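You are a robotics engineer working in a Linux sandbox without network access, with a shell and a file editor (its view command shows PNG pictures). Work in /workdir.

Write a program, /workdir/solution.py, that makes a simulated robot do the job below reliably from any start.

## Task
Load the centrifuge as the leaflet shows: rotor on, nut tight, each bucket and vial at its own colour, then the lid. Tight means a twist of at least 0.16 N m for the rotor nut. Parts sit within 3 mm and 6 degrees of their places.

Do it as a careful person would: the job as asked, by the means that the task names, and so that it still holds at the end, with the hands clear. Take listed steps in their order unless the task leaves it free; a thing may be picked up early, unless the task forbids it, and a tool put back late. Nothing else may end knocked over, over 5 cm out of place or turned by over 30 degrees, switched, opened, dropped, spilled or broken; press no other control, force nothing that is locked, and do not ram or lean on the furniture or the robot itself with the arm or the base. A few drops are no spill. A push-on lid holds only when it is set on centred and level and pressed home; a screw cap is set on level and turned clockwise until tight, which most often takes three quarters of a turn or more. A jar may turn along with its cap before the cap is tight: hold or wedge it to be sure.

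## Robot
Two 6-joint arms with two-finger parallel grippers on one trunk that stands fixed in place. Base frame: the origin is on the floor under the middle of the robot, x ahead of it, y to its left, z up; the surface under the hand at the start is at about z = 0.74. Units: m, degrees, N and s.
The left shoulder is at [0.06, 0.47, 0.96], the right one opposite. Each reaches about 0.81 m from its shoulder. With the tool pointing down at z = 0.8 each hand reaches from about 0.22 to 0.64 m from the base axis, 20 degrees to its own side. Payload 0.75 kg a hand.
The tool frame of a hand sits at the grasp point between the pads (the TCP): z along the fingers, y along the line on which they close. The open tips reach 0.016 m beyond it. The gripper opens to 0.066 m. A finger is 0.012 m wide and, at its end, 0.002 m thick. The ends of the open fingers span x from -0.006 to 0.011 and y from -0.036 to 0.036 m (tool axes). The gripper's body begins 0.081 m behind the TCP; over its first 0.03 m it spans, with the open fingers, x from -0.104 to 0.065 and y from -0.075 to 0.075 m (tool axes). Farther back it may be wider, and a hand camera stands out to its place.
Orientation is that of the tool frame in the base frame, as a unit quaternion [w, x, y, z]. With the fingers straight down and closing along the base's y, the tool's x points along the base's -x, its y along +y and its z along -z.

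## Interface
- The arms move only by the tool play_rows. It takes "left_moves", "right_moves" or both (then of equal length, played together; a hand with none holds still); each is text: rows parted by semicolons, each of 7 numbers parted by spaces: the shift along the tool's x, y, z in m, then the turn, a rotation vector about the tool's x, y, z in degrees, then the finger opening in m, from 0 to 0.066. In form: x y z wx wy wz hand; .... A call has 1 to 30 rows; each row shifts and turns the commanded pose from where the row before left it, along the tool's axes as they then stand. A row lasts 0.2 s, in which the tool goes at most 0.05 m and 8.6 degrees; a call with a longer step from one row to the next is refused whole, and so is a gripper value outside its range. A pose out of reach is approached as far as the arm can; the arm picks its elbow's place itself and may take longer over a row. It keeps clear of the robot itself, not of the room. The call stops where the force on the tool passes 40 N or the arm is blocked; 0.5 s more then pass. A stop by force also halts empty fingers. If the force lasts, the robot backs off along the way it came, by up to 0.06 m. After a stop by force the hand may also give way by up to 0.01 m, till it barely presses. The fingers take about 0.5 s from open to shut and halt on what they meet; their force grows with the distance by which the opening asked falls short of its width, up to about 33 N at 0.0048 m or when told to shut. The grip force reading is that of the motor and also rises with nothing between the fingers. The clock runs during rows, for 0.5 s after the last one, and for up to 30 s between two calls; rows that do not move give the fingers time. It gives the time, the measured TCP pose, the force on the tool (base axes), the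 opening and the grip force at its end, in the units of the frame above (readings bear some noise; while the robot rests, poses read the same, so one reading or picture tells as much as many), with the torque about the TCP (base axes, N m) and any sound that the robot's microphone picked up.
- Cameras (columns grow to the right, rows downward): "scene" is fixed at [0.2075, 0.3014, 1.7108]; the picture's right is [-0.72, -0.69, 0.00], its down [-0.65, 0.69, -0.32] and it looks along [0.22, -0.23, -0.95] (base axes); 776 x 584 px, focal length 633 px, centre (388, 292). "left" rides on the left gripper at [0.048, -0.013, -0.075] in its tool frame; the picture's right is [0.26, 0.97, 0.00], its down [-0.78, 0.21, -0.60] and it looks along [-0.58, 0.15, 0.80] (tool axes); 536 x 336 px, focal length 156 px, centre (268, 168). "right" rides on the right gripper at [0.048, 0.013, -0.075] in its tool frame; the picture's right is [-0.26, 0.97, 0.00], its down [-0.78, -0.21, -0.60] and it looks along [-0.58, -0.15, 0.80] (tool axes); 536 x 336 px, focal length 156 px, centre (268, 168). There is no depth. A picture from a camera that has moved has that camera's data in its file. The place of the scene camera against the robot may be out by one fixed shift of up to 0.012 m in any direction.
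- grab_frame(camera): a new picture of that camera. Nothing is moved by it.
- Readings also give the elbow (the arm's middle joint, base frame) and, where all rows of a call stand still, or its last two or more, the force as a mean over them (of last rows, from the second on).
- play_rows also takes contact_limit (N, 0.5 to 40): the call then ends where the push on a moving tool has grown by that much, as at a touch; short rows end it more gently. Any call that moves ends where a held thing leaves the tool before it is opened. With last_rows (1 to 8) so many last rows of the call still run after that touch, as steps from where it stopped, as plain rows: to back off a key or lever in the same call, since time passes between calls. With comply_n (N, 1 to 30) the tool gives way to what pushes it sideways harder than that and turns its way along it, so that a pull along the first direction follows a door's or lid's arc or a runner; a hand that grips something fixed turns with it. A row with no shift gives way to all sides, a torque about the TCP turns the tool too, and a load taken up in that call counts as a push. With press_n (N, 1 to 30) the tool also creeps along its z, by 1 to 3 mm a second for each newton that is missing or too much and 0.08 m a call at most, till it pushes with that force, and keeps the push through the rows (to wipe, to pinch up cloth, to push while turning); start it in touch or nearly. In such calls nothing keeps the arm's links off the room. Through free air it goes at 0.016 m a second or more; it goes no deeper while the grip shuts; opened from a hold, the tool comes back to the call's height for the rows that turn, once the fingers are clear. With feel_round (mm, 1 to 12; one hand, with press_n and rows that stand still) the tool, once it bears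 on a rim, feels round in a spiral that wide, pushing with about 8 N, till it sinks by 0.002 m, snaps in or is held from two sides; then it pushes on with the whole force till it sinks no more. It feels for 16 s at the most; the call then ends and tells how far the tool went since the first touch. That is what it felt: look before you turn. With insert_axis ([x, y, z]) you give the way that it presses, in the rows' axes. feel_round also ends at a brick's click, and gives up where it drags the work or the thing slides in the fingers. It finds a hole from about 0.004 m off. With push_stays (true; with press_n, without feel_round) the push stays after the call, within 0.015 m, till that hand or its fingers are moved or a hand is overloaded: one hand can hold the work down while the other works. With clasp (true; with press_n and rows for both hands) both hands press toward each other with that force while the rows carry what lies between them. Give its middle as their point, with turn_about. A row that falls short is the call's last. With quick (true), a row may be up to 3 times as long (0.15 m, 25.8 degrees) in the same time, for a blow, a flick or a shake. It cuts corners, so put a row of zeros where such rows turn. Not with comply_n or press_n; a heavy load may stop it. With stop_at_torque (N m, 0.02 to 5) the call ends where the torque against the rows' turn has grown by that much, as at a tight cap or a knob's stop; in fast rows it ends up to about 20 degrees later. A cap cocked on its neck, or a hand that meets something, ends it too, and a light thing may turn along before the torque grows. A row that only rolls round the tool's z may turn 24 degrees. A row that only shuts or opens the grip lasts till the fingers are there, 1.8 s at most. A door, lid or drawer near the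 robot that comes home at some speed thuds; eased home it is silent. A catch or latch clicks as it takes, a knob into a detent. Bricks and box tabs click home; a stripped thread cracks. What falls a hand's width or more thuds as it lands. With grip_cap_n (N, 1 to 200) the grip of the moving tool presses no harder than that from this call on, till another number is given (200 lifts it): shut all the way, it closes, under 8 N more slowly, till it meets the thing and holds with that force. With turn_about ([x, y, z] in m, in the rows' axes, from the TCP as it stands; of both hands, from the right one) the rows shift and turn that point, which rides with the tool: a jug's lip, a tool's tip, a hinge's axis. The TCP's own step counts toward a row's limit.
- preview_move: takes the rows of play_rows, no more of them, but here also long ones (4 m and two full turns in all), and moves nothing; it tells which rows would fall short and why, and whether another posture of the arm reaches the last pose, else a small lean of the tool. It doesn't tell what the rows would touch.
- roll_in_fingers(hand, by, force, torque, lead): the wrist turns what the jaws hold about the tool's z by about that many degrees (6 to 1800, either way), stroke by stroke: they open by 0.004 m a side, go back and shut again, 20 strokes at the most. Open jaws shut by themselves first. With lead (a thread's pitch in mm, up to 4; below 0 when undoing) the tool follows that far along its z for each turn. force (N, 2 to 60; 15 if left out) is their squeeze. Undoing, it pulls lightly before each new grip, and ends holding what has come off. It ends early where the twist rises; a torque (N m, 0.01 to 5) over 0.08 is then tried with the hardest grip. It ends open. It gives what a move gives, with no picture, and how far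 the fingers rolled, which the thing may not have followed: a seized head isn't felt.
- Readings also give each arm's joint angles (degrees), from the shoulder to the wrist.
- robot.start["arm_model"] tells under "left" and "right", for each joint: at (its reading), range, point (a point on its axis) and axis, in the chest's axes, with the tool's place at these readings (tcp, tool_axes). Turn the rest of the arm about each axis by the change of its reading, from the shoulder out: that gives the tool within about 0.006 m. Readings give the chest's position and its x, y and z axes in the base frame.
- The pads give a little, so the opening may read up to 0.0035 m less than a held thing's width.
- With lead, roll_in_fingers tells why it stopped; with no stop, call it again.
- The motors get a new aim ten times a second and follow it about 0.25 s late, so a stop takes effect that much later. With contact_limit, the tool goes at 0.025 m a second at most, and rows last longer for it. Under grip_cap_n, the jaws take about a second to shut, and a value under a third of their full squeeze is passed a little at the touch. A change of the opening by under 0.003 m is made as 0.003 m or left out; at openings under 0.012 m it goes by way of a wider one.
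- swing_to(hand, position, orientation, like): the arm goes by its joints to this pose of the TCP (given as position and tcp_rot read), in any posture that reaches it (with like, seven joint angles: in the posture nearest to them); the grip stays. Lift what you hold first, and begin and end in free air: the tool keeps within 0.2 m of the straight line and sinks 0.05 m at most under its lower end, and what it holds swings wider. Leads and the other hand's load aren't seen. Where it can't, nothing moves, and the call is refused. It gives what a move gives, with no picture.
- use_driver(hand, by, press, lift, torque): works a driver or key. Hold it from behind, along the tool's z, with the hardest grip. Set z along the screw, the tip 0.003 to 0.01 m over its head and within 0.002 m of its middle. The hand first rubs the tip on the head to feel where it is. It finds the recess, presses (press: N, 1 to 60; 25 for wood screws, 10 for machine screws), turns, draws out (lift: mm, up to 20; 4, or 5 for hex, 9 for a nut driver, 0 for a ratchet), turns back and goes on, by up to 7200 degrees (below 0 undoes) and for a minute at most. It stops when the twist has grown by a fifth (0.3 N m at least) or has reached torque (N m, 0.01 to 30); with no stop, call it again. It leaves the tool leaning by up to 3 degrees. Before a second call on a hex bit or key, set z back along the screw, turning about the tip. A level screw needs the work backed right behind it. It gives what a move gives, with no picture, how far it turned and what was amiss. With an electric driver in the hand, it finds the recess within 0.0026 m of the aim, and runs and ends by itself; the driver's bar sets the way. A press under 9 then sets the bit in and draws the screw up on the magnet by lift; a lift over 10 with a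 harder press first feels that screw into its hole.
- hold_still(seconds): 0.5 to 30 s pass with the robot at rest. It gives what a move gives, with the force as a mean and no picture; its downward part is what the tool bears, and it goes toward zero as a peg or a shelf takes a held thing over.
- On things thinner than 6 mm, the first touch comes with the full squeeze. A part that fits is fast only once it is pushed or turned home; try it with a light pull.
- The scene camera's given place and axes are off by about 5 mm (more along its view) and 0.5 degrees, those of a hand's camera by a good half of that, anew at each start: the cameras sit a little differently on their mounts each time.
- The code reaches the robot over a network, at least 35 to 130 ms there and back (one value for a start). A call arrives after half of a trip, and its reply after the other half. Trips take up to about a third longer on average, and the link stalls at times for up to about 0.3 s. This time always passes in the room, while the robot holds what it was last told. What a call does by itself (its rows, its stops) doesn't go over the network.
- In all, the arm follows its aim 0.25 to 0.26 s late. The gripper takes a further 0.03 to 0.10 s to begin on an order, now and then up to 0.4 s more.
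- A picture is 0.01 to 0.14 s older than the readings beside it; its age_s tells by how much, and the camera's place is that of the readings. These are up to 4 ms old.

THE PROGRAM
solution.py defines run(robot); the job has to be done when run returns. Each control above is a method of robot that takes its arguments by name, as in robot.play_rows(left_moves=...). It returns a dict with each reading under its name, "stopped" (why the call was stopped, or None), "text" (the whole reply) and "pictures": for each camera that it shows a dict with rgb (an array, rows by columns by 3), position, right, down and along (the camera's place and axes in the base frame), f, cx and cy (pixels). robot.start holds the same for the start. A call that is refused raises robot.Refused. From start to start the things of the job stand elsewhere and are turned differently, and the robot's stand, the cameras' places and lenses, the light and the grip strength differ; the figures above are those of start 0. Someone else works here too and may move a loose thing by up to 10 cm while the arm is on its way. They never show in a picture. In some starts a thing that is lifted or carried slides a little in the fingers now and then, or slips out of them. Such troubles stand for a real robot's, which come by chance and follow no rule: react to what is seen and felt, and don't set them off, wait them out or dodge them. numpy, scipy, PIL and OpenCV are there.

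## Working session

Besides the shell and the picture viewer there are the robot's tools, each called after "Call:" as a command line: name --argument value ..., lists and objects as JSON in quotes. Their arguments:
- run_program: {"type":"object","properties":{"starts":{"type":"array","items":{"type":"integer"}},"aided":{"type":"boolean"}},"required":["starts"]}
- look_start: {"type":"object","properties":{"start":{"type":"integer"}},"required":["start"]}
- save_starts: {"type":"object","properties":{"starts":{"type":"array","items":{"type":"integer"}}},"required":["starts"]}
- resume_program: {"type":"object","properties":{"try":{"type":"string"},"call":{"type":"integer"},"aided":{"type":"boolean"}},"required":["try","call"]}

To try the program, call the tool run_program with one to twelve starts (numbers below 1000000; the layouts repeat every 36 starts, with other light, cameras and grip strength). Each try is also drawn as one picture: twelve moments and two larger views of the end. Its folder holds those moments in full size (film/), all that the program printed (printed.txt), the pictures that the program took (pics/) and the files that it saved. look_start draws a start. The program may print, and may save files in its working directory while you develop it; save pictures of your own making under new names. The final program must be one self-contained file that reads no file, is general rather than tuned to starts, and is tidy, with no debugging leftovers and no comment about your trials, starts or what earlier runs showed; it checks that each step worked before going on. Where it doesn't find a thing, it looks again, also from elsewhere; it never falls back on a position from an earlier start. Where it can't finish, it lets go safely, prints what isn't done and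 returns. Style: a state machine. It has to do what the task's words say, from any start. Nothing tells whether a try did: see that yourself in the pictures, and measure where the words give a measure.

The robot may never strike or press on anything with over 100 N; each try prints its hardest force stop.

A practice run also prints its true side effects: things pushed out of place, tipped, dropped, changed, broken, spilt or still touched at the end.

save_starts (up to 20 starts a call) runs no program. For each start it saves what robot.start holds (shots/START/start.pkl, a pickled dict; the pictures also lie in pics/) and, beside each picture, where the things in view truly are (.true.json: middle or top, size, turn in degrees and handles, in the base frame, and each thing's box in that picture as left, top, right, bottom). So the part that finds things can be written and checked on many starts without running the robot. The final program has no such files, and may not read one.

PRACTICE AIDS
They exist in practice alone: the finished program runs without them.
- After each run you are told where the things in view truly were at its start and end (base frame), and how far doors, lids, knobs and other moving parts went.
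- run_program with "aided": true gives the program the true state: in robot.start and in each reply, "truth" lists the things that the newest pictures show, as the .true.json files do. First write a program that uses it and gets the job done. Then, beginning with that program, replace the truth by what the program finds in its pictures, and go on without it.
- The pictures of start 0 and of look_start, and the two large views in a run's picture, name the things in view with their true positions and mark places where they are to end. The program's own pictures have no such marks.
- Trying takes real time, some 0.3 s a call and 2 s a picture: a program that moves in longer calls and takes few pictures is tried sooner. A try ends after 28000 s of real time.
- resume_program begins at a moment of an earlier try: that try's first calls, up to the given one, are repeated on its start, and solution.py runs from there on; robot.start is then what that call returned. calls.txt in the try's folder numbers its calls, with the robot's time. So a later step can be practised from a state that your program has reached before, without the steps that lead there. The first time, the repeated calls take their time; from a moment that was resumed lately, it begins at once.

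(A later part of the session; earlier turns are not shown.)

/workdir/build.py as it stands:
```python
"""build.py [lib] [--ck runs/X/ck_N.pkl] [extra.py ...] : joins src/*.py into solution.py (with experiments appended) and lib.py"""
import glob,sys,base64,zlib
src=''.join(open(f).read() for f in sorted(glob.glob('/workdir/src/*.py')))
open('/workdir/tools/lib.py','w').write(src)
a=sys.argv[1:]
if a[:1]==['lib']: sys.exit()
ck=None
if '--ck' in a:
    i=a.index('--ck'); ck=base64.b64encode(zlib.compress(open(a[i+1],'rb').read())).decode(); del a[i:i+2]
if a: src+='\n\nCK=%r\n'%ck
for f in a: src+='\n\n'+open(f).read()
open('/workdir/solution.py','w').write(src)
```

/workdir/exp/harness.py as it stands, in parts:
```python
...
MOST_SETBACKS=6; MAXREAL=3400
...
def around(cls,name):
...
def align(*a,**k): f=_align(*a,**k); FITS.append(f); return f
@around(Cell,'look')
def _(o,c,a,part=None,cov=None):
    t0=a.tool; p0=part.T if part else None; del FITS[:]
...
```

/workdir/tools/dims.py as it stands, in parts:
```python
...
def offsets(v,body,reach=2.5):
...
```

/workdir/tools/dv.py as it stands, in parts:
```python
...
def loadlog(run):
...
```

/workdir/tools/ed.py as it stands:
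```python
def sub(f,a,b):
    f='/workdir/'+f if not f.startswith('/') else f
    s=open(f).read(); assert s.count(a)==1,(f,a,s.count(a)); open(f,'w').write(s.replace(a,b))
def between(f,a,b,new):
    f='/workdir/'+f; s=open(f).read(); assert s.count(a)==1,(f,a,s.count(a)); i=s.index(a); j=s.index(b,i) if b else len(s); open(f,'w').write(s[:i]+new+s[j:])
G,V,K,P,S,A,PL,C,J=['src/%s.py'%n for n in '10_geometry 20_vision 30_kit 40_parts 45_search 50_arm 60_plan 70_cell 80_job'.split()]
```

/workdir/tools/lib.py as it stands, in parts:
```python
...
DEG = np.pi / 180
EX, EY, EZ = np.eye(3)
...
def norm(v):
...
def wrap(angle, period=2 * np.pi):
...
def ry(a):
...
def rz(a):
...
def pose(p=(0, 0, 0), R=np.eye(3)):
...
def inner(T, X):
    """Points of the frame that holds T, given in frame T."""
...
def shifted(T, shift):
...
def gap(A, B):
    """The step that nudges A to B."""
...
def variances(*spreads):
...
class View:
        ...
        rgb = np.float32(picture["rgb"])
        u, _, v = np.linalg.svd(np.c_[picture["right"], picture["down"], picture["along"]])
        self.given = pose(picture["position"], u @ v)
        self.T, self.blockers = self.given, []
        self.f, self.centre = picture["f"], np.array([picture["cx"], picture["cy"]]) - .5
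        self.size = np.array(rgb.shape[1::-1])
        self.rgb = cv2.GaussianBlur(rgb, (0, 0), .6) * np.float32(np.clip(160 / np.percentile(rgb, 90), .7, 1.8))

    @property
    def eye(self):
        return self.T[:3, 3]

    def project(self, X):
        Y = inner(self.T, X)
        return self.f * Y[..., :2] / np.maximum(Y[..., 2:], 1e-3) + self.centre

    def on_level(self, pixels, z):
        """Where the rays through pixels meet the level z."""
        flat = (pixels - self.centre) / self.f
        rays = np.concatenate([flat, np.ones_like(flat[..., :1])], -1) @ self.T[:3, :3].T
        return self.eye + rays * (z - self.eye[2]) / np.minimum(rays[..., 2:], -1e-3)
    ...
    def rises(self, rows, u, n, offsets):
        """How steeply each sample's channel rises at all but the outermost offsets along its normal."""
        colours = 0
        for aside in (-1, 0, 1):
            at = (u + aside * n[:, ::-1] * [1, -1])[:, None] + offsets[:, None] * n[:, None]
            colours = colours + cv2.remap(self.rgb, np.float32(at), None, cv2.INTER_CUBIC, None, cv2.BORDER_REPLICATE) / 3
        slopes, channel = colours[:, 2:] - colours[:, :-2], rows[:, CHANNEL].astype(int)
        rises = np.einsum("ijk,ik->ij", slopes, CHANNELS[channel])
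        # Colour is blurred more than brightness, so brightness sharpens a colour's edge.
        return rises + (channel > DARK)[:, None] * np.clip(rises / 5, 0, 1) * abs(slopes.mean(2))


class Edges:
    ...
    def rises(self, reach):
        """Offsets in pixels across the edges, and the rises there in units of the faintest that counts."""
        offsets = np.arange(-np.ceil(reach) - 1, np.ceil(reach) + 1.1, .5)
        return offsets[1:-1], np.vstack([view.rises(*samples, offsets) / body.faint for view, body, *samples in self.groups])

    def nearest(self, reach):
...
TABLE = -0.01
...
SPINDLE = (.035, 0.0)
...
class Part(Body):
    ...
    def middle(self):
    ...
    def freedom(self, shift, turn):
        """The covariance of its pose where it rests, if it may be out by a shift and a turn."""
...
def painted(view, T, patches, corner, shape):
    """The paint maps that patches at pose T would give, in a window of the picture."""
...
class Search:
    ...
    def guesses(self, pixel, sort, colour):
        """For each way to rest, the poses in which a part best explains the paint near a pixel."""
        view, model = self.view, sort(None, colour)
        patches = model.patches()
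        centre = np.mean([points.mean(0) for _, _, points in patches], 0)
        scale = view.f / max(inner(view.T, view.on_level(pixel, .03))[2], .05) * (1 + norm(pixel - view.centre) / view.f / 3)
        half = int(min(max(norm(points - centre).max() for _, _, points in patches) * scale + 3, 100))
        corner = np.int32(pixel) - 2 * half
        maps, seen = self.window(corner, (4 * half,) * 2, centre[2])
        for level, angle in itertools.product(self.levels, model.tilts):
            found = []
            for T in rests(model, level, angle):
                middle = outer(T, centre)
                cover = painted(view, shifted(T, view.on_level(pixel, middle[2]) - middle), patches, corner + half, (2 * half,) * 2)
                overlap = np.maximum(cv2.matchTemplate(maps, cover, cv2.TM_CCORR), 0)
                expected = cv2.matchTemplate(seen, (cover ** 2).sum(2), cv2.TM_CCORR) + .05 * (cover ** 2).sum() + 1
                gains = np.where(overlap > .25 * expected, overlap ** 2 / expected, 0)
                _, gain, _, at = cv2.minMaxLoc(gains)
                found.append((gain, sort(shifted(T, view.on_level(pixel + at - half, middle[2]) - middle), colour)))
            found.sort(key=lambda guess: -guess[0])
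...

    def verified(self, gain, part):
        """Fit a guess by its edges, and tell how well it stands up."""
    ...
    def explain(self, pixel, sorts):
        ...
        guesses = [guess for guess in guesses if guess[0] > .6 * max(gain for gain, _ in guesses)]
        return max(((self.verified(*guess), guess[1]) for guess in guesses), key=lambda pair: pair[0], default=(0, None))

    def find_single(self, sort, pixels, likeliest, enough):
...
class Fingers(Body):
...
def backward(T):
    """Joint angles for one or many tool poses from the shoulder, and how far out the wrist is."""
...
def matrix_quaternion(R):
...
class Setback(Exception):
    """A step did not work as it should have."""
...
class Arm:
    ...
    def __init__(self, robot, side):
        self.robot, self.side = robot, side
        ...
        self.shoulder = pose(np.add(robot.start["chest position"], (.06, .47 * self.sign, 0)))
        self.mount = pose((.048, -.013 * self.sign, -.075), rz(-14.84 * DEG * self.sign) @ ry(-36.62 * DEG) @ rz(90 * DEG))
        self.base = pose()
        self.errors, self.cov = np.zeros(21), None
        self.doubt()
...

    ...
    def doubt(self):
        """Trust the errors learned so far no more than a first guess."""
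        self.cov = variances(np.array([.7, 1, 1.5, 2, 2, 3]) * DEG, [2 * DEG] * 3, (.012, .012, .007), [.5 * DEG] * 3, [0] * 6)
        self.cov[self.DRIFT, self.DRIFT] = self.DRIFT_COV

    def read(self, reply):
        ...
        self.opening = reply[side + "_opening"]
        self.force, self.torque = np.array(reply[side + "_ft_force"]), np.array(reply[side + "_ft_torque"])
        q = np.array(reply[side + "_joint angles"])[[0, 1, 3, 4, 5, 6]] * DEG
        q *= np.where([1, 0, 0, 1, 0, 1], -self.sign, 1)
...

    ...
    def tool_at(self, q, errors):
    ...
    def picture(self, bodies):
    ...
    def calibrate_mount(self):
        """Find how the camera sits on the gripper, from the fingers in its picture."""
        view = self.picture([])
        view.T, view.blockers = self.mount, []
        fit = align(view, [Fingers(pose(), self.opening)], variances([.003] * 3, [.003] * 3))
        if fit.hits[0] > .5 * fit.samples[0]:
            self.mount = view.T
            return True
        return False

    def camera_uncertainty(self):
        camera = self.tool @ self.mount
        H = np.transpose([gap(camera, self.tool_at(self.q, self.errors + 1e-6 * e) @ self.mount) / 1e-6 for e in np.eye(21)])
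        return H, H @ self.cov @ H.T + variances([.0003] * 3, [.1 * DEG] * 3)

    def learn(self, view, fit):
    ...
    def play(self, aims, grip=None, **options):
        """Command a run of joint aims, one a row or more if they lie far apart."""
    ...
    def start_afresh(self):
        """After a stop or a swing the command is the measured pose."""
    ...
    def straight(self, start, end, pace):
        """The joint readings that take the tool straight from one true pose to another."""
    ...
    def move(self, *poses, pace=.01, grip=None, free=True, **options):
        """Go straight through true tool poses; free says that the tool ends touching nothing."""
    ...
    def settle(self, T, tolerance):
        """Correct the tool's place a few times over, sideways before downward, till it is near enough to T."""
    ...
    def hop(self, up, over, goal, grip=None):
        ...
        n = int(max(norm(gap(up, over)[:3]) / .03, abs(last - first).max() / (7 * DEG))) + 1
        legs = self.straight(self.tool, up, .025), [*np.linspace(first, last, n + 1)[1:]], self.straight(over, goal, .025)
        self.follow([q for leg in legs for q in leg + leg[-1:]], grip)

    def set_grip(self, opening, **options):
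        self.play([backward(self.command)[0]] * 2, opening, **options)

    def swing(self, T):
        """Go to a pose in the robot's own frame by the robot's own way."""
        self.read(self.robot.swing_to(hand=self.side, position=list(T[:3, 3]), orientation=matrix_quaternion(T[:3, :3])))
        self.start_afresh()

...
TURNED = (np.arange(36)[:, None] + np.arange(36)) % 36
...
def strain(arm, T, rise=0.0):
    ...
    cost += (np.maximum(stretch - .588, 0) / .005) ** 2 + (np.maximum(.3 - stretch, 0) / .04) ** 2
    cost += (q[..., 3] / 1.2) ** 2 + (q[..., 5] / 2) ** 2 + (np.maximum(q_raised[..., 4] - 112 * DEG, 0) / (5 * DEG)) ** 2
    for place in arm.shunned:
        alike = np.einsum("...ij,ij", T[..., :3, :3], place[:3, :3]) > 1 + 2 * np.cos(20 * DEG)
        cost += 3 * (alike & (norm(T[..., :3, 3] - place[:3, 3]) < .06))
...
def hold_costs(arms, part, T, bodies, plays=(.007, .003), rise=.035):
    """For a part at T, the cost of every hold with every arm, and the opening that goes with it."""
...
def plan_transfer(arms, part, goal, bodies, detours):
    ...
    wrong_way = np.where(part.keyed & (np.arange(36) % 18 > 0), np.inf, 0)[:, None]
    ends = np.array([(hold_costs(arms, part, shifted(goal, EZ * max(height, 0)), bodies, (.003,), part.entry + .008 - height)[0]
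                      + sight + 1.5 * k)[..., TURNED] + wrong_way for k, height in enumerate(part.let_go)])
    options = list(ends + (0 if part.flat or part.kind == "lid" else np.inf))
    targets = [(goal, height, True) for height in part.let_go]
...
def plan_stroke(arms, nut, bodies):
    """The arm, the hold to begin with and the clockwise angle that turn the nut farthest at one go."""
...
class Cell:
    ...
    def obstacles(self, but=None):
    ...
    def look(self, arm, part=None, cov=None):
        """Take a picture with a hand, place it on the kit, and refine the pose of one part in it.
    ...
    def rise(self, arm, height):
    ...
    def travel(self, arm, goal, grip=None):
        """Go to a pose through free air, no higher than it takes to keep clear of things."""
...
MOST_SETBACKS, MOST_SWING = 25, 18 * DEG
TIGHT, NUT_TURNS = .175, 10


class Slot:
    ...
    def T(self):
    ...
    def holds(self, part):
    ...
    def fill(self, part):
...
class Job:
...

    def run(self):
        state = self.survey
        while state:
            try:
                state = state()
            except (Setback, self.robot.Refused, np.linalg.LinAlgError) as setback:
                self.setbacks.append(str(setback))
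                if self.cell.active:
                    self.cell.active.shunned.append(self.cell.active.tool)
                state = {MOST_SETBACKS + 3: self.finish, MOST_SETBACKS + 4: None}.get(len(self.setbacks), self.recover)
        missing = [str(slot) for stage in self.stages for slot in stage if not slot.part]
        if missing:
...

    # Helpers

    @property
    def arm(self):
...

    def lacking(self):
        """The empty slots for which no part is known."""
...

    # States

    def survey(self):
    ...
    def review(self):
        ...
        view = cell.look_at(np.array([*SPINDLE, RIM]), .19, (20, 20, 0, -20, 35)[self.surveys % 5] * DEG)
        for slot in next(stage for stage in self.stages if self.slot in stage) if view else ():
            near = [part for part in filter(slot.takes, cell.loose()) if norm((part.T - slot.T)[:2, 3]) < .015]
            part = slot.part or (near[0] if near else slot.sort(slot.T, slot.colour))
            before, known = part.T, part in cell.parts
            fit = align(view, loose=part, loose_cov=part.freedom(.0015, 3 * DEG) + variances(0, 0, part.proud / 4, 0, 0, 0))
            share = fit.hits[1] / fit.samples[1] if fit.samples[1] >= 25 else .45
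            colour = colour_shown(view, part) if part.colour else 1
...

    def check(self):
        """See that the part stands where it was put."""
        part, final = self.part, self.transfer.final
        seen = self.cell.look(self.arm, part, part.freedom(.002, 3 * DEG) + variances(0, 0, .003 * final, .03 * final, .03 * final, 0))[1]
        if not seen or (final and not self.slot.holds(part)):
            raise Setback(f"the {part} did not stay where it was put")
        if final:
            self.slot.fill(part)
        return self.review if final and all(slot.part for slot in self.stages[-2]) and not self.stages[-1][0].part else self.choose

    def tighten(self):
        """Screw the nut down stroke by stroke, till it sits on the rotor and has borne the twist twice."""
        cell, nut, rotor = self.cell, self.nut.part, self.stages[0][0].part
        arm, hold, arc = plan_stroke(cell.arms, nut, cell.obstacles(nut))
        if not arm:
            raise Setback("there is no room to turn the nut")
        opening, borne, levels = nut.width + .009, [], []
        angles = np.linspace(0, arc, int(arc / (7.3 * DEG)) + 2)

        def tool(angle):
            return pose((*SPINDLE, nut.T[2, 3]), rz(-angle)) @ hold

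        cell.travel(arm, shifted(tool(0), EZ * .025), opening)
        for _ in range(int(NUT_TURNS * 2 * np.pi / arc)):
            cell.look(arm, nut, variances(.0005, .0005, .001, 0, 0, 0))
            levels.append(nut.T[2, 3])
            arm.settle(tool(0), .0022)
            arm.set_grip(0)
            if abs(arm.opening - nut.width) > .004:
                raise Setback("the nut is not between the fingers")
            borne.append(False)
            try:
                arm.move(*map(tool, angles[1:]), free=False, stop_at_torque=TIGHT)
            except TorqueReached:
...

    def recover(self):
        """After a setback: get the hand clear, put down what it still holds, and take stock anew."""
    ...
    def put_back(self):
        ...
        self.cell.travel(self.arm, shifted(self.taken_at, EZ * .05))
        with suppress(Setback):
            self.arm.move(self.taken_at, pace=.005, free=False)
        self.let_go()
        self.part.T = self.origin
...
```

```bash
cd /workdir && ls runs/033_start666/ck_* | tr '\n' ' '; cat > exp/nut.py <<'EOF'
def nut_yaw(side):
    r=REC.grab_frame(camera=side)
    return [(round(t['yaw'],1),round(t['centre'][2],4)) for t in r.get('truth',[]) if t['name']=='rotor nut']
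@around(Arm,'set_grip')
def _(o,a,op,**k):
    o(a,op,**k)
    if JOB.state=='tighten' and op>0: builtins.print('stroke',REC.n,nut_yaw(a.side))
@around(Job,'tighten')
def _(o,j):
    o(j)
    cell,nut=j.cell,j.nut.part
    arm,hold,arc=plan_stroke(cell.arms,nut,cell.obstacles(nut)); op=nut.width+.009
    tool=lambda angle: pose((*SPINDLE, nut.T[2, 3]), rz(-angle)) @ hold
    j.state='probe'
    def sweep(a0,steps,tag):
        arm.move(shifted(tool(a0*DEG),EZ*.025),grip=op); cell.look(arm); arm.settle(tool(a0*DEG),.0015); arm.set_grip(0)
        builtins.print(tag,'gripped tq %.2f'%arm.torque[2],nut_yaw(arm.side))
        for a in steps:
            arm.move(tool(a*DEG),free=False)
            builtins.print(tag,'cmd %.0f tool %.1f tq %.2f'%(a,-gap(tool(0),arm.tool)[5]/DEG,arm.torque[2]),nut_yaw(arm.side))
        arm.set_grip(op); builtins.print(tag,'open',nut_yaw(arm.side))
    sweep(0,range(3,25,3),'on')
    sweep(60,[57,54,51,48,45,40,30,10],'undo')
    sweep(0,range(5,81,5),'again')
    return None
EOF
python build.py --ck runs/033_start666/ck_184.pkl exp/harness.py exp/nut.py
```

```text
runs/033_start666/ck_103.pkl runs/033_start666/ck_113.pkl runs/033_start666/ck_134.pkl runs/033_start666/ck_137.pkl runs/033_start666/ck_14.pkl runs/033_start666/ck_158.pkl runs/033_start666/ck_170.pkl runs/033_start666/ck_184.pkl runs/033_start666/ck_289.pkl runs/033_start666/ck_301.pkl runs/033_start666/ck_315.pkl runs/033_start666/ck_327.pkl runs/033_start666/ck_341.pkl runs/033_start666/ck_354.pkl runs/033_start666/ck_368.pkl runs/033_start666/ck_37.pkl runs/033_start666/ck_380.pkl runs/033_start666/ck_394.pkl runs/033_start666/ck_406.pkl runs/033_start666/ck_420.pkl runs/033_start666/ck_432.pkl runs/033_start666/ck_446.pkl runs/033_start666/ck_456.pkl runs/033_start666/ck_470.pkl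 runs/033_start666/ck_48.pkl runs/033_start666/ck_480.pkl runs/033_start666/ck_496.pkl runs/033_start666/ck_506.pkl runs/033_start666/ck_520.pkl runs/033_start666/ck_70.pkl runs/033_start666/ck_92.pkl 
```

Call:
resume_program --try "033_start666" --call 184 --aided true

```text
start 666: the program ran to its end; ended at 645 s after 211 calls; force stops 0; side effects: none; picture: runs/035_start666/film.png
truly, at the start (base frame, m): white centrifuge middle [0.455, 0.156, 0.814], turned -85.0 degrees; rotor middle [0.537, -0.038, 0.762], turned -50.0 degrees; red bucket middle [0.416, -0.008, 0.773], turned 95.0 degrees; red vial middle [0.359, 0.297, 0.78], turned 95.0 degrees; red bucket middle [0.36, -0.078, 0.773], turned 95.0 degrees; red vial middle [0.29, 0.266, 0.78], turned 151.0 degrees; blue bucket middle [0.421, -0.073, 0.773], turned 95.0 degrees; blue vial middle [0.285, 0.364, 0.78], turned 175.0 degrees; blue bucket middle [0.354, -0.013, 0.773], turned 95.0 degrees; blue vial middle [0.314, 0.441, 0.78], turned -144.0 degrees; centrifuge lid middle [0.484, 0.37, 0.778], turned 95.0 degrees; rotor nut middle [0.265, 0.454, 0.748], turned 90.0 degrees; green kit board middle [0.433, 0.154, 0.758], turned -85.0 degrees; sample label middle [0.486, -0.235, 0.815], turned -90.0 degrees; label feeder middle [0.521, -0.235, 0.777], turned -90.0 degrees; brown mailer left inner wall middle [0.365, -0.331, 0.741], turned to 0.0 degrees (shut 90.0, open 0.0)
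truly, at the end (base frame, m): white centrifuge middle [0.456, 0.156, 0.814], turned -85.0 degrees; rotor middle [0.468, 0.157, 0.854], turned -86.0 degrees; red bucket middle [0.416, -0.008, 0.773], turned 95.0 degrees; red vial middle [0.359, 0.297, 0.78], turned 95.0 degrees; red bucket middle [0.36, -0.078, 0.773], turned 95.0 degrees; red vial middle [0.29, 0.266, 0.78], turned 151.0 degrees; blue bucket middle [0.421, -0.073, 0.773], turned 95.0 degrees; blue bucket middle [0.354, -0.013, 0.773], turned 95.0 degrees; centrifuge lid middle [0.484, 0.37, 0.778], turned 95.0 degrees; rotor nut middle [0.468, 0.157, 0.874], turned -4.0 degrees; green kit board middle [0.433, 0.154, 0.758], turned -85.0 degrees; brown mailer right front ear middle [0.269, -0.675, 0.741], turned to -0.0 degrees (shut 90.0, open 0.0); brown mailer front wall middle [0.267, -0.54, 0.741], turned to 0.0 degrees (shut 90.0, open 0.0); brown mailer right outer wall middle [0.365, -0.68, 0.741], turned to 0.0 degrees (shut 90.0, open 0.0); brown mailer right wall top middle [0.365, -0.715, 0.741], turned to 0.0 degrees (shut 90.0, open 0.0); brown mailer right inner wall middle [0.365, -0.749, 0.741], turned to 0.0 degrees (shut 90.0, open 0.0)
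truly, parts that move: brown mailer left inner wall turns from 90 (shut) to 0 (open) degrees: 0 at the start, 0 to 0 on the way, 0 at the end; brown mailer left front ear turns from 90 (shut) to 0 (open) degrees: -0 at the start, -0 to -0 on the way, -0 at the end; brown mailer front wall turns from 90 (shut) to 0 (open) degrees: 0 at the start, 0 to 0 on the way, 0 at the end; brown mailer left outer wall turns from 90 (shut) to 0 (open) degrees: 0 at the start, 0 to 0 on the way, 0 at the end; brown mailer left wall top turns from 90 (shut) to 0 (open) degrees: 0 at the start, 0 to 0 on the way, 0 at the end; brown mailer right outer wall turns from 90 (shut) to 0 (open) degrees: 0 at the start, 0 to 0 on the way, 0 at the end; brown mailer right wall top turns from 90 (shut) to 0 (open) degrees: 0 at the start, 0 to 0 on the way, 0 at the end; brown mailer right inner wall turns from 90 (shut) to 0 (open) degrees: 0 at the start, 0 to 0 on the way, 0 at the end
stroke 190 [(-124.0, 0.88)]
stroke 196 [(116.0, 0.88)]
stroke 202 [(-5.0, 0.879)]
stroke 209 [(-126.0, 0.879)]
stroke 215 [(114.0, 0.879)]
stroke 221 [(-6.0, 0.878)]
stroke 227 [(-126.0, 0.878)]
stroke 233 [(115.0, 0.878)]
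stroke 239 [(-5.0, 0.877)]
stroke 245 [(-125.0, 0.877)]
stroke 251 [(115.0, 0.877)]
stroke 257 [(-5.0, 0.876)]
stroke 263 [(-125.0, 0.876)]
stroke 269 [(115.0, 0.876)]
stroke 275 [(-5.0, 0.875)]
stroke 281 [(-126.0, 0.875)]
stroke 287 [(115.0, 0.875)]
stroke 293 [(7.0, 0.874)]
stroke 299 [(6.0, 0.874)]
stroke 305 [(6.0, 0.874)]
on gripped tq 0.01 [(6.0, 0.874)]
on cmd 3 tool 1.7 tq 0.23 [(5.0, 0.874)]
on cmd 6 tool 4.7 tq 0.27 [(5.0, 0.874)]
on cmd 9 tool 7.3 tq 0.34 [(5.0, 0.874)]
on cmd 12 tool 10.0 tq 0.40 [(3.0, 0.874)]
on cmd 15 tool 13.0 tq 0.36 [(1.0, 0.874)]
on cmd 18 tool 16.3 tq 0.31 [(-1.0, 0.874)]
on cmd 21 tool 19.1 tq 0.33 [(-4.0, 0.874)]
on cmd 24 tool 21.8 tq 0.39 [(-4.0, 0.874)]
on open [(-4.0, 0.874)]
undo gripped tq 0.04 [(-4.0, 0.874)]
undo cmd 57 tool 59.0 tq -0.29 [(-4.0, 0.874)]
undo cmd 54 tool 56.0 tq -0.34 [(-3.0, 0.874)]
undo cmd 51 tool 52.9 tq -0.32 [(-3.0, 0.874)]
undo cmd 48 tool 49.3 tq -0.22 [(-3.0, 0.874)]
undo cmd 45 tool 46.4 tq -0.21 [(-3.0, 0.874)]
undo cmd 40 tool 41.3 tq -0.21 [(-3.0, 0.874)]
undo cmd 30 tool 31.7 tq -0.30 [(3.0, 0.874)]
undo cmd 10 tool 10.2 tq -0.06 [(24.0, 0.874)]
undo open [(24.0, 0.874)]
again gripped tq 0.10 [(23.0, 0.874)]
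again cmd 5 tool 4.4 tq 0.11 [(19.0, 0.874)]
again cmd 10 tool 8.8 tq 0.16 [(15.0, 0.874)]
again cmd 15 tool 13.8 tq 0.16 [(11.0, 0.874)]
again cmd 20 tool 19.2 tq 0.11 [(10.0, 0.874)]
again cmd 25 tool 24.2 tq 0.15 [(10.0, 0.874)]
again cmd 30 tool 28.6 tq 0.25 [(9.0, 0.874)]
again cmd 35 tool 33.5 tq 0.31 [(5.0, 0.874)]
again cmd 40 tool 37.9 tq 0.35 [(3.0, 0.874)]
again cmd 45 tool 43.3 tq 0.31 [(3.0, 0.874)]
again cmd 50 tool 48.7 tq 0.22 [(3.0, 0.874)]
again cmd 55 tool 53.6 tq 0.23 [(3.0, 0.874)]
again cmd 60 tool 57.9 tq 0.36 [(1.0, 0.874)]
again cmd 65 tool 62.9 tq 0.34 [(-3.0, 0.874)]
again cmd 70 tool 67.8 tq 0.34 [(-4.0, 0.874)]
again cmd 75 tool 73.5 tq 0.23 [(-4.0, 0.874)]
again cmd 80 tool 78.9 tq 0.14 [(-4.0, 0.874)]
again open [(-4.0, 0.874)]
Not done, as the left arm was stopped in row 7 (left hand): the held thing left the tool; the commanded pose is now the measured one. Not in place: blue bucket, blue bucket, red bucket, red bucket, blue vial, blue vial, red vial, red vial, lid.
```

```bash
cd /workdir/tools && cat > e1.py <<'EOF'
from ed import *
between(J,'    def tighten(self):','    def recover(self):','''    def tighten(self):
        """Screw the nut down till it sits on the rotor and has borne the twist twice, then give it a firm last turn."""
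        cell, nut, rotor = self.cell, self.nut.part, self.stages[0][0].part
        arm, hold, arc = plan_stroke(cell.arms, nut, cell.obstacles(nut))
        if not arm:
            raise Setback("there is no room to turn the nut")
        cell.travel(arm, pose((*SPINDLE, nut.T[2, 3] + .025)) @ hold, nut.width + .009)
        borne, levels = [], []
        for _ in range(int(NUT_TURNS * 2 * np.pi / arc)):
            borne.append(self.stroke(arm, hold, arc, TIGHT))
            levels.append(nut.T[2, 3])
            down = levels[-1] < max(nut.seat, rotor.T[2, 3] + rotor.height) + .003
            self.tight = (sum(borne[-3:]) >= 2 and down) or sum(borne[-5:]) == 5
            stalled = sum(level < levels[-1] + .0004 for level in levels) * arc > 3 * np.pi
            if self.tight or (stalled and down):
                for _ in range(int(np.ceil(LAST_TURN / arc))):
                    self.tight |= self.stroke(arm, hold, arc, FIRM)
                self.screwed = True
                cell.rise(arm, .04)
                return self.survey
        raise Setback("the nut does not get tight")

''')
sub(J,'''    # States
''','''    def stroke(self, arm, hold, arc, torque):
        """Grip the nut, turn it clockwise through an arc, let go and turn back; True if it bore the torque."""
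        nut, opening, borne = self.nut.part, arm.grip, False
        self.cell.look(arm, nut, variances(.0005, .0005, .001, 0, 0, 0))
        angles = np.linspace(0, arc, int(arc / (7.3 * DEG)) + 2)
        tools = [pose((*SPINDLE, nut.T[2, 3]), rz(-angle)) @ hold for angle in angles]
        arm.settle(tools[0], .0022)
        arm.set_grip(0)
        if abs(arm.opening - nut.width) > .004:
            raise Setback("the nut is not between the fingers")
        try:
            arm.move(*tools[1:], free=False, stop_at_torque=torque)
        except TorqueReached:
            borne = True
        arm.set_grip(opening)
        reached = np.argmin([norm(gap(tool, arm.tool)) for tool in tools])
        arm.move(*tools[:max(reached, 1)][::-1])
        return borne

    # States
''')
sub(J,'''TIGHT, NUT_TURNS = .175, 10
''','''# The twist that tells that the nut is tight, and the limit and the angle of its last turn.
TIGHT, FIRM, LAST_TURN = .175, .35, 55 * DEG
NUT_TURNS = 10
''')
EOF
python e1.py; cd ..; cat > exp/nut.py <<'EOF'
def nut_yaw(side):
    r=REC.grab_frame(camera=side)
    return [round(t['yaw']) for t in r.get('truth',[]) if t['name']=='rotor nut']
@around(Job,'stroke')
def _(o,j,arm,hold,arc,tq):
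    b=o(j,arm,hold,arc,tq)
    if j.nut.part.T[2,3]<.1195: builtins.print('stroke',tq,b,nut_yaw(arm.side),end='; ')
    return b
@around(Job,'tighten')
def _(o,j):
    o(j)
    cell,nut=j.cell,j.nut.part
    arm,hold,arc=plan_stroke(cell.arms,nut,cell.obstacles(nut)); op=nut.width+.009
    tool=lambda angle: pose((*SPINDLE, nut.T[2, 3]), rz(-angle*DEG)) @ hold
    def grip(a0):
        arm.move(shifted(tool(a0),EZ*.025),grip=op); cell.look(arm); arm.settle(tool(a0),.0015); arm.set_grip(0)
    grip(70); arm.move(*map(tool,range(65,0,-5)),free=False); arm.set_grip(op); builtins.print('\nundone',nut_yaw(arm.side))
    for tq in (.05,.1,.13,.16,.2,.24,.28,.32):
        for k in range(3):
            grip(0); hit=False
            try: arm.move(*map(tool,np.arange(1,29)*1.3),free=False,stop_at_torque=tq)
            except TorqueReached: hit=True
            t=arm.torque[2]; at=-gap(tool(0),arm.tool)[5]/DEG; arm.set_grip(op); builtins.print('limit',tq,hit,'at %.0f tq %.2f'%(at,t),nut_yaw(arm.side))
            if hit or tq>.22: break
    j.setbacks.append('x')
    return None
EOF
python build.py --ck runs/033_start666/ck_184.pkl exp/harness.py exp/nut.py
```

```text
(no output)
```

Call:
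resume_program --try "033_start666" --call 184 --aided true

```text
start 666: the program ran to its end; ended at 735 s after 195 calls; force stops 0; side effects: none; picture: runs/036_start666/film.png
truly, at the start (base frame, m): white centrifuge middle [0.455, 0.156, 0.814], turned -85.0 degrees; rotor middle [0.537, -0.038, 0.762], turned -50.0 degrees; red bucket middle [0.416, -0.008, 0.773], turned 95.0 degrees; red vial middle [0.359, 0.297, 0.78], turned 95.0 degrees; red bucket middle [0.36, -0.078, 0.773], turned 95.0 degrees; red vial middle [0.29, 0.266, 0.78], turned 151.0 degrees; blue bucket middle [0.421, -0.073, 0.773], turned 95.0 degrees; blue vial middle [0.285, 0.364, 0.78], turned 175.0 degrees; blue bucket middle [0.354, -0.013, 0.773], turned 95.0 degrees; blue vial middle [0.314, 0.441, 0.78], turned -144.0 degrees; centrifuge lid middle [0.484, 0.37, 0.778], turned 95.0 degrees; rotor nut middle [0.265, 0.454, 0.748], turned 90.0 degrees; green kit board middle [0.433, 0.154, 0.758], turned -85.0 degrees; sample label middle [0.486, -0.235, 0.815], turned -90.0 degrees; label feeder middle [0.521, -0.235, 0.777], turned -90.0 degrees; brown mailer left inner wall middle [0.365, -0.331, 0.741], turned to 0.0 degrees (shut 90.0, open 0.0)
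truly, at the end (base frame, m): white centrifuge middle [0.456, 0.156, 0.814], turned -85.0 degrees; rotor middle [0.468, 0.157, 0.854], turned -86.0 degrees; red bucket middle [0.416, -0.008, 0.773], turned 95.0 degrees; red vial middle [0.359, 0.297, 0.78], turned 95.0 degrees; red bucket middle [0.36, -0.078, 0.773], turned 95.0 degrees; red vial middle [0.29, 0.266, 0.78], turned 151.0 degrees; blue bucket middle [0.421, -0.073, 0.773], turned 95.0 degrees; blue bucket middle [0.354, -0.013, 0.773], turned 95.0 degrees; centrifuge lid middle [0.484, 0.37, 0.778], turned 95.0 degrees; rotor nut middle [0.468, 0.157, 0.874], turned -19.0 degrees; green kit board middle [0.433, 0.154, 0.758], turned -85.0 degrees; brown mailer right front ear middle [0.269, -0.675, 0.741], turned to -0.0 degrees (shut 90.0, open 0.0); brown mailer front wall middle [0.267, -0.54, 0.741], turned to 0.0 degrees (shut 90.0, open 0.0); brown mailer right outer wall middle [0.365, -0.68, 0.741], turned to 0.0 degrees (shut 90.0, open 0.0); brown mailer right wall top middle [0.365, -0.715, 0.741], turned to 0.0 degrees (shut 90.0, open 0.0); brown mailer right inner wall middle [0.365, -0.749, 0.741], turned to 0.0 degrees (shut 90.0, open 0.0)
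truly, parts that move: brown mailer left inner wall turns from 90 (shut) to 0 (open) degrees: 0 at the start, 0 to 0 on the way, 0 at the end; brown mailer right front ear turns from 90 (shut) to 0 (open) degrees: -0 at the start, -0 to -0 on the way, -0 at the end; brown mailer front wall turns from 90 (shut) to 0 (open) degrees: 0 at the start, 0 to 0 on the way, 0 at the end; brown mailer right outer wall turns from 90 (shut) to 0 (open) degrees: 0 at the start, 0 to 0 on the way, 0 at the end; brown mailer right wall top turns from 90 (shut) to 0 (open) degrees: 0 at the start, 0 to 0 on the way, 0 at the end; brown mailer right inner wall turns from 90 (shut) to 0 (open) degrees: 0 at the start, 0 to 0 on the way, 0 at the end
stroke 0.175 False [112]; stroke 0.175 False [-7]; stroke 0.175 False [-128]; stroke 0.175 False [112]; stroke 0.175 True [-5]; stroke 0.175 True [-14]; stroke 0.35 False [-19]; 
undone [30]
limit 0.05 False at 35 tq 0.16 [-2]
limit 0.05 True at 3 tq -0.01 [-5]
limit 0.1 True at 2 tq -0.16 [-6]
limit 0.13 False at 34 tq 0.32 [-19]
limit 0.13 True at 1 tq -0.20 [-19]
limit 0.16 True at 3 tq -0.03 [-19]
limit 0.2 True at 20 tq -0.02 [-19]
limit 0.24 False at 34 tq 0.39 [-19]
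limit 0.28 False at 34 tq 0.38 [-19]
limit 0.32 False at 34 tq 0.38 [-19]
Not done, as x. Not in place: blue bucket, blue bucket, red bucket, red bucket, blue vial, blue vial, red vial, red vial, lid.
```

```bash
cd /workdir/tools && cat > e1.py <<'EOF'
from ed import *
sub(J,'.175, .35, 55 * DEG','.175, .35, 115 * DEG')
# long lines and leftovers
sub(V,'''            colours = colours + cv2.remap(self.rgb, np.float32(at), None, cv2.INTER_CUBIC, None, cv2.BORDER_REPLICATE) / 3
''','''            colours += cv2.remap(self.rgb, np.float32(at), None, cv2.INTER_CUBIC, None, cv2.BORDER_REPLICATE) / 3
''')
sub(V,'''        return offsets[1:-1], np.vstack([view.rises(*samples, offsets) / body.faint for view, body, *samples in self.groups])
''','''        rises = [view.rises(*samples, offsets) / body.faint for view, body, *samples in self.groups]
        return offsets[1:-1], np.vstack(rises)
''')
sub(S,'''        scale = view.f / max(inner(view.T, view.on_level(pixel, .03))[2], .05) * (1 + norm(pixel - view.centre) / view.f / 3)
''','''        depth = max(inner(view.T, view.on_level(pixel, .03))[2], .05)
        scale = (view.f + norm(pixel - view.centre) / 3) / depth
''')
sub(S,'''                cover = painted(view, shifted(T, view.on_level(pixel, middle[2]) - middle), patches, corner + half, (2 * half,) * 2)
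''','''                centred = shifted(T, view.on_level(pixel, middle[2]) - middle)
                cover = painted(view, centred, patches, corner + half, (2 * half,) * 2)
''')
sub(S,'''        return max(((self.verified(*guess), guess[1]) for guess in guesses), key=lambda pair: pair[0], default=(0, None))
''','''        scored = [(self.verified(gain, part), part) for gain, part in guesses]
        return max(scored, key=lambda pair: pair[0], default=(0, None))
''')
sub(A,'''        self.mount = pose((.048, -.013 * self.sign, -.075), rz(-14.84 * DEG * self.sign) @ ry(-36.62 * DEG) @ rz(90 * DEG))
''','''        self.mount = pose((.048, -.013 * self.sign, -.075),
                          rz(-14.84 * DEG * self.sign) @ ry(-36.62 * DEG) @ rz(90 * DEG))
''')
sub(A,'''        self.cov = variances(np.array([.7, 1, 1.5, 2, 2, 3]) * DEG, [2 * DEG] * 3, (.012, .012, .007), [.5 * DEG] * 3, [0] * 6)
''','''        self.cov = variances(np.array([.7, 1, 1.5, 2, 2, 3]) * DEG, [2 * DEG] * 3,
                             (.012, .012, .007), [.5 * DEG] * 3, [0] * 6)
''')
sub(A,'''        H = np.transpose([gap(camera, self.tool_at(self.q, self.errors + 1e-6 * e) @ self.mount) / 1e-6 for e in np.eye(21)])
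''','''        H = np.transpose([gap(camera, self.tool_at(self.q, self.errors + 1e-6 * e) @ self.mount) / 1e-6
                          for e in np.eye(21)])
''')
sub(A,'''        legs = self.straight(self.tool, up, .025), [*np.linspace(first, last, n + 1)[1:]], self.straight(over, goal, .025)
''','''        across = list(np.linspace(first, last, n + 1)[1:])
        legs = self.straight(self.tool, up, .025), across, self.straight(over, goal, .025)
''')
sub(A,'''        self.read(self.robot.swing_to(hand=self.side, position=list(T[:3, 3]), orientation=matrix_quaternion(T[:3, :3])))
''','''        position, orientation = list(T[:3, 3]), matrix_quaternion(T[:3, :3])
        self.read(self.robot.swing_to(hand=self.side, position=position, orientation=orientation))
''')
sub(A,'''        self.force, self.torque = np.array(reply[side + "_ft_force"]), np.array(reply[side + "_ft_torque"])
''','')
sub(A,'''    def set_grip(self, opening, **options):
        self.play([backward(self.command)[0]] * 2, opening, **options)
''','''    def set_grip(self, opening):
        self.play([backward(self.command)[0]] * 2, opening)
''')
sub(A,'''        view = self.picture([])
        view.T, view.blockers = self.mount, []
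        fit = align(view, [Fingers(pose(), self.opening)], variances([.003] * 3, [.003] * 3))
        if fit.hits[0] > .5 * fit.samples[0]:
            self.mount = view.T
            return True
        return False
''','''        view = self.picture([])
        view.T, view.blockers = self.mount, []
        fit = align(view, [Fingers(pose(), self.opening)], variances([.003] * 3, [.003] * 3))
        if fit.hits[0] > .5 * fit.samples[0]:
            self.mount = view.T
''')
sub(PL,'''    cost += (q[..., 3] / 1.2) ** 2 + (q[..., 5] / 2) ** 2 + (np.maximum(q_raised[..., 4] - 112 * DEG, 0) / (5 * DEG)) ** 2
''','''    cost += (q[..., 3] / 1.2) ** 2 + (q[..., 5] / 2) ** 2
    cost += (np.maximum(q_raised[..., 4] - 112 * DEG, 0) / (5 * DEG)) ** 2
''')
between(PL,'    ends = np.array([(hold_costs','    options = list(','''    ends = []
    for k, height in enumerate(part.let_go):
        rise = part.entry + .008 - height
        leaving = hold_costs(arms, part, shifted(goal, EZ * max(height, 0)), bodies, (.003,), rise)[0]
        ends.append((leaving + sight + 1.5 * k)[..., TURNED] + wrong_way)
    ends = np.array(ends)
''')
sub(J,'''            fit = align(view, loose=part, loose_cov=part.freedom(.0015, 3 * DEG) + variances(0, 0, part.proud / 4, 0, 0, 0))
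''','''            cov = part.freedom(.0015, 3 * DEG) + variances(0, 0, part.proud / 4, 0, 0, 0)
            fit = align(view, loose=part, loose_cov=cov)
''')
between(J,'    def check(self):','    def tighten(self):','''    def check(self):
        """See that the part stands where it was put; before the lid goes on, look over all the vials."""
        part, final = self.part, self.transfer.final
        cov = part.freedom(.002, 3 * DEG) + variances(0, 0, .003, .03, .03, 0) * final
        seen = self.cell.look(self.arm, part, cov)[1]
        if not seen or (final and not self.slot.holds(part)):
            raise Setback(f"the {part} did not stay where it was put")
        if not final:
            return self.choose
        self.slot.fill(part)
        last_vial = isinstance(part, Vial) and all(slot.part for slot in self.stage)
        return self.review if last_vial else self.choose

''')
sub(J,'''        for slot in next(stage for stage in self.stages if self.slot in stage) if view else ():
''','''        for slot in self.stage if view else ():
''')
sub(J,'''    def lacking(self):''','''    @property
    def stage(self):
        return next(stage for stage in self.stages if self.slot in stage)

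    def lacking(self):''')
between(J,'    def run(self):','        missing =','''    def run(self):
        state = self.survey
        while state:
            try:
                state = state()
            except (Setback, self.robot.Refused, np.linalg.LinAlgError, cv2.error) as setback:
                state = self.after(setback)
''')
sub(J,'''    # Helpers

''','''    def after(self, setback):
        """Note a setback, and pick the state that deals with it."""
        self.setbacks.append(str(setback))
        if self.cell.active:
            self.cell.active.shunned.append(self.cell.active.tool)
        excess = len(self.setbacks) - MOST_SETBACKS
        if excess < 3:
            return self.recover
        return self.finish if excess == 3 else None

    # Helpers

''')
sub(J,'''            with suppress(Setback):
                arm.move(shifted(arm.tool, EZ * (TABLE - (arm.tool @ cell.in_hand)[2, 3])), free=False, contact_limit=10)
''','''            height = (arm.tool @ cell.in_hand)[2, 3] - TABLE
            with suppress(Setback):
                arm.move(shifted(arm.tool, -EZ * height), free=False, contact_limit=10)
''')
sub('exp/harness.py','''@around(Cell,'look')
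''','''@around(Arm,'read')
def _(o,a,r):
    o(a,r); a.force,a.torque=np.array(r[a.side+'_ft_force']),np.array(r[a.side+'_ft_torque'])
@around(Cell,'look')
''')
EOF
python e1.py; cd ..; awk 'length>120 {print FILENAME":"FNR": "length}' src/*.py; python build.py exp/harness.py; cd tools; python - <<'EOF'
from dv import *
import glob
o=[]
for run in sorted(glob.glob('/workdir/runs/03[0-3]_*')):
    L=loadlog(run.split('/')[-1]); ff=[]
    for n,e in L.items():
        if e[0]=='play_rows' and 'stop_at_torque' in e[1]:
            side='left' if 'left_moves' in e[1] else 'right'; ff.append(e[2][side+'_finger_force'])
    if ff: o.append((round(float(np.median(ff)),1),run[-12:]))
print(sorted(o))
EOF
sed -n 1,200p reg.py | head -30
```

```text
[(20.9, '032_start585'), (21.0, '032_start577'), (21.0, '033_start672'), (21.1, '033_start661'), (22.0, '030_start451'), (22.0, '030_start456'), (22.0, '030_start465'), (22.0, '031_start465'), (23.0, '033_start668'), (23.1, '033_start663'), (25.0, '031_start543'), (25.1, '030_start458'), (26.0, '031_start573'), (26.0, '033_start662'), (26.1, '032_start578'), (27.0, '032_start582'), (28.1, '033_start670'), (28.9, '030_start464'), (30.0, '030_start462'), (30.0, '033_start669'), (30.9, '031_start515'), (31.0, '031_start559'), (31.0, '033_start666'), (31.9, '030_start487'), (31.9, '031_start487'), (32.0, '031_start523'), (32.1, '033_start665'), (32.8, '032_start595'), (32.8, '033_start664'), (32.9, '031_start537'), (32.9, '031_start540'), (32.9, '032_start584'), (33.0, '030_start455'), (33.0, '030_start457'), (33.0, '031_start504'), (33.0, '032_start580'), (33.0, '032_start581'), (33.0, '032_start583'), (33.0, '032_start586'), (33.0, '032_start588'), (33.0, '032_start631'), (33.0, '033_start671'), (33.0, '033_start673'), (33.1, '030_start454'),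 (33.1, '030_start460'), (33.1, '030_start463'), (33.1, '031_start507'), (33.1, '031_start551')]
import sys,importlib,glob,re
if sys.argv[1]=='old': sys.modules['lib']=importlib.import_module('lib_old')
from dv import *
from multiprocessing import Pool
def one(run):
    s=int(run.split('start')[1]); L=loadlog(run)
    n1=int(re.search(r'(\d+) == choose',open(f'/workdir/runs/{run}/trace.txt').read())[1])
    V=[d for d in load(f'/workdir/runs/{run}/views.pkl') if d['n']<=n1]
    V=list({d['n']:d for d in V}.values())[:5]
    c=Cell(Fake(L[0][2])); t0=time.process_time()
    for d in V:
        v,bs=getview(L,d); v.blockers=[b for b in v.blockers if isinstance(b,Fingers)]+([c.kit]+c.parts if isinstance(v.blockers[0],Fingers) else [])
        c.take_stock(v)
    T=true_parts(truth(s%36),kit_true(s%36)); out=[]; left=list(c.parts)
    for t in T:
        q=min((p for p in left if str(p)==str(t)),key=lambda p:norm(p.middle-t.middle),default=None)
        if q is None or norm(q.middle-t.middle)>.02: out.append('MISS %s %s'%(t,(t.middle*1000).round())); continue
        left.remove(q)
        if norm(q.middle-t.middle)>.005 or q.lying!=(t.info['tilt']>33): out.append('off %s %.0fmm t%.0f/%.0f'%(t,norm(q.middle-t.middle)*1000,tilt(q.T)/DEG,t.info['tilt']))
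    return '%s %.0fs %s'%(run,time.process_time()-t0,'; '.join(out+['EXTRA %s %s d%.0f'%(p,(p.middle*1000).round(),p.detail) for p in left]))
runs=sorted(r.split('/')[-1] for pat in sys.argv[2:] for r in glob.glob('/workdir/runs/%s*'%pat))
for o in Pool(2).imap(one,runs): print(o,flush=True)
```

```bash
cd /workdir; cat > exp/nut.py <<'EOF'
def nut_yaw(side):
    r=REC.grab_frame(camera=side)
    return [round(t['yaw']) for t in r.get('truth',[]) if t['name']=='rotor nut']
@around(Job,'stroke')
def _(o,j,arm,hold,arc,tq):
    b=o(j,arm,hold,arc,tq)
    if j.nut.part.T[2,3]<.1185: builtins.print('stroke',tq,b,nut_yaw(arm.side),end='; ')
    return b
@around(Job,'tighten')
def _(o,j):
    o(j)
    cell,nut=j.cell,j.nut.part
    arm,hold,arc=plan_stroke(cell.arms,nut,cell.obstacles(nut)); op=nut.width+.009
    builtins.print('\nlean %.0f arc %.0f'%(np.arcsin(-hold[2,0])/DEG,arc/DEG))
    tool=lambda angle: pose((*SPINDLE, nut.T[2, 3]), rz(-angle*DEG)) @ hold
    def grip(a0):
        arm.move(shifted(tool(a0),EZ*.025),grip=op); cell.look(arm); arm.settle(tool(a0),.0015); arm.set_grip(0)
    def undo():
        y0=nut_yaw(arm.side)[0]
        for k in range(3):
            grip(70); arm.move(*map(tool,range(65,0,-5)),free=False); arm.set_grip(op); y=nut_yaw(arm.side)[0]
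            if wrap(y-y0,360)>30: break
        builtins.print('undone',y)
    undo()
    for tq in (.05,.1,.16,.2,.25,.3):
        arm.move(shifted(tool(40),EZ*.025),grip=op); cell.look(arm); arm.settle(tool(40),.0012)
        r=REC.roll_in_fingers(hand=arm.side,by=120,torque=tq,lead=1,force=15); arm.read(r); arm.start_afresh()
        builtins.print('roll',tq,[l[:200] for l in r['text'].split('\n') if not l.startswith(('left','right','chest','time'))],nut_yaw(arm.side))
    grip(0); arm.move(*map(tool,np.arange(1,17)*7),free=False); builtins.print('slip tq %.2f'%arm.torque[2],nut_yaw(arm.side)); arm.set_grip(op)
    j.setbacks.append('x')
    return None
EOF
python build.py --ck runs/033_start672/ck_75.pkl exp/harness.py exp/nut.py
```

```text
(no output)
```

Call:
resume_program --try "033_start672" --call 75 --aided true

```text
start 672: the program ran to its end; ended at 625 s after 211 calls; force stops 0; side effects: none; picture: runs/037_start672/film.png
truly, at the start (base frame, m): white centrifuge middle [0.498, 0.055, 0.814], turned -92.0 degrees; rotor middle [0.606, -0.151, 0.762], turned 29.0 degrees; red bucket middle [0.441, -0.103, 0.773], turned 88.0 degrees; red vial middle [0.418, 0.206, 0.78], turned 88.0 degrees; red bucket middle [0.32, -0.131, 0.773], turned 132.0 degrees; red vial middle [0.346, 0.237, 0.78], turned -155.0 degrees; blue bucket middle [0.406, -0.28, 0.753], turned 8.0 degrees; blue vial middle [0.341, 0.301, 0.78], turned -49.0 degrees; blue bucket middle [0.379, -0.101, 0.773], turned 88.0 degrees; blue vial middle [0.42, 0.258, 0.78], turned 88.0 degrees; centrifuge lid middle [0.55, 0.265, 0.778], turned 88.0 degrees; rotor nut middle [0.359, 0.344, 0.758], turned -32.0 degrees; green kit board middle [0.476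, 0.056, 0.758], turned -92.0 degrees; sample label middle [0.536, -0.335, 0.815], turned -90.0 degrees; label feeder middle [0.571, -0.335, 0.777], turned -90.0 degrees; brown mailer left inner wall middle [0.415, -0.431, 0.741], turned to 0.0 degrees (shut 90.0, open 0.0)
truly, at the end (base frame, m): white centrifuge middle [0.498, 0.055, 0.814], turned -92.0 degrees; rotor middle [0.511, 0.055, 0.854], turned 88.0 degrees; red bucket middle [0.441, -0.103, 0.773], turned 88.0 degrees; red vial middle [0.418, 0.206, 0.78], turned 88.0 degrees; red bucket middle [0.32, -0.131, 0.773], turned 132.0 degrees; red vial middle [0.346, 0.237, 0.78], turned -155.0 degrees; blue bucket middle [0.406, -0.28, 0.753], turned 8.0 degrees; blue vial middle [0.341, 0.301, 0.78], turned -49.0 degrees; blue bucket middle [0.379, -0.101, 0.773], turned 88.0 degrees; blue vial middle [0.42, 0.258, 0.78], turned 88.0 degrees; centrifuge lid middle [0.55, 0.265, 0.778], turned 88.0 degrees; rotor nut middle [0.511, 0.055, 0.874], turned -3.0 degrees; green kit board middle [0.476, 0.056, 0.758], turned -92.0 degrees; brown mailer left front ear middle [0.318, -0.505, 0.741], turned to -0.0 degrees (shut 90.0, open 0.0); brown mailer left wall top middle [0.415, -0.465, 0.741], turned to 0.0 degrees (shut 90.0, open 0.0); brown mailer left inner wall middle [0.415, -0.431, 0.741], turned to 0.0 degrees (shut 90.0, open 0.0)
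truly, parts that move: brown mailer left inner wall turns from 90 (shut) to 0 (open) degrees: 0 at the start, 0 to 0 on the way, 0 at the end; brown mailer left front ear turns from 90 (shut) to 0 (open) degrees: -0 at the start, -0 to -0 on the way, -0 at the end; brown mailer left wall top turns from 90 (shut) to 0 (open) degrees: 0 at the start, 0 to 0 on the way, 0 at the end; brown mailer left outer wall turns from 90 (shut) to 0 (open) degrees: 0 at the start, 0 to 0 on the way, 0 at the end

lean 30 arc 100
undone 74
roll 0.05 ['fingers rolled: 15.0', 'strokes: 2', 'stopped: the twist at the wrist rose to the torque asked for'] [54]
roll 0.1 ['stopped: the force on the tool changed by as much as was asked; the commanded pose is now the measured one', 'fingers rolled: 8.0', 'strokes: 1'] [48]
roll 0.16 ['fingers rolled: 24.0', 'strokes: 2', 'stopped: the twist at the wrist rose to the torque asked for'] [25]
roll 0.2 ['fingers rolled: 17.0', 'strokes: 1', 'stopped: the grip shut on nothing'] [18]
roll 0.25 ['fingers rolled: 25.0', 'strokes: 1', 'stopped: the grip shut on nothing'] [17]
roll 0.3 ['fingers rolled: 7.0', 'strokes: 1', 'stopped: the grip shut on nothing'] [17]
slip tq 0.27 [-3]
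Not done, as x. Not in place: blue bucket, blue bucket, red bucket, red bucket, blue vial, blue vial, red vial, red vial, lid.
```

```bash
cd /workdir; cat > exp/nut.py <<'EOF'
def nut_yaw(side):
    r=REC.grab_frame(camera=side)
    return [round(t['yaw']) for t in r.get('truth',[]) if t['name']=='rotor nut'][0]
@around(Job,'stroke')
def _(o,j,arm,hold,arc,tq):
    b=o(j,arm,hold,arc,tq)
    if b or tq>.2: builtins.print('stroke',tq,b,nut_yaw(arm.side),end='; ')
    return b
@around(Job,'tighten')
def _(o,j):
    o(j)
    cell,nut=j.cell,j.nut.part
    arm,hold,arc=plan_stroke(cell.arms,nut,cell.obstacles(nut)); op=nut.width+.009
    tool=lambda angle: pose((*SPINDLE, nut.T[2, 3]), rz(-angle*DEG)) @ hold
    def grip(a0):
        arm.move(shifted(tool(a0),EZ*.025),grip=op); cell.look(arm); arm.settle(tool(a0),.0015); arm.set_grip(0)
    grip(70); arm.move(*map(tool,range(65,10,-5)),free=False); arm.set_grip(op); builtins.print('\nundone',nut_yaw(arm.side))
    grip(0)
    for a in [10,20,*range(24,101,4)]:
        arm.move(tool(a),free=False)
        axis=arm.torque+np.cross(arm.tool[:3,3]-np.array([*SPINDLE,nut.T[2,3]+.01]),arm.base[:3,:3]@arm.force)
        builtins.print('%d: %.2f %.2f %d'%(a,arm.torque[2],axis[2],nut_yaw(arm.side)),end='; ')
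    arm.set_grip(op)
    j.setbacks.append('x')
    return None
EOF
python build.py --ck runs/033_start672/ck_75.pkl exp/harness.py exp/nut.py
```

```text
(no output)
```

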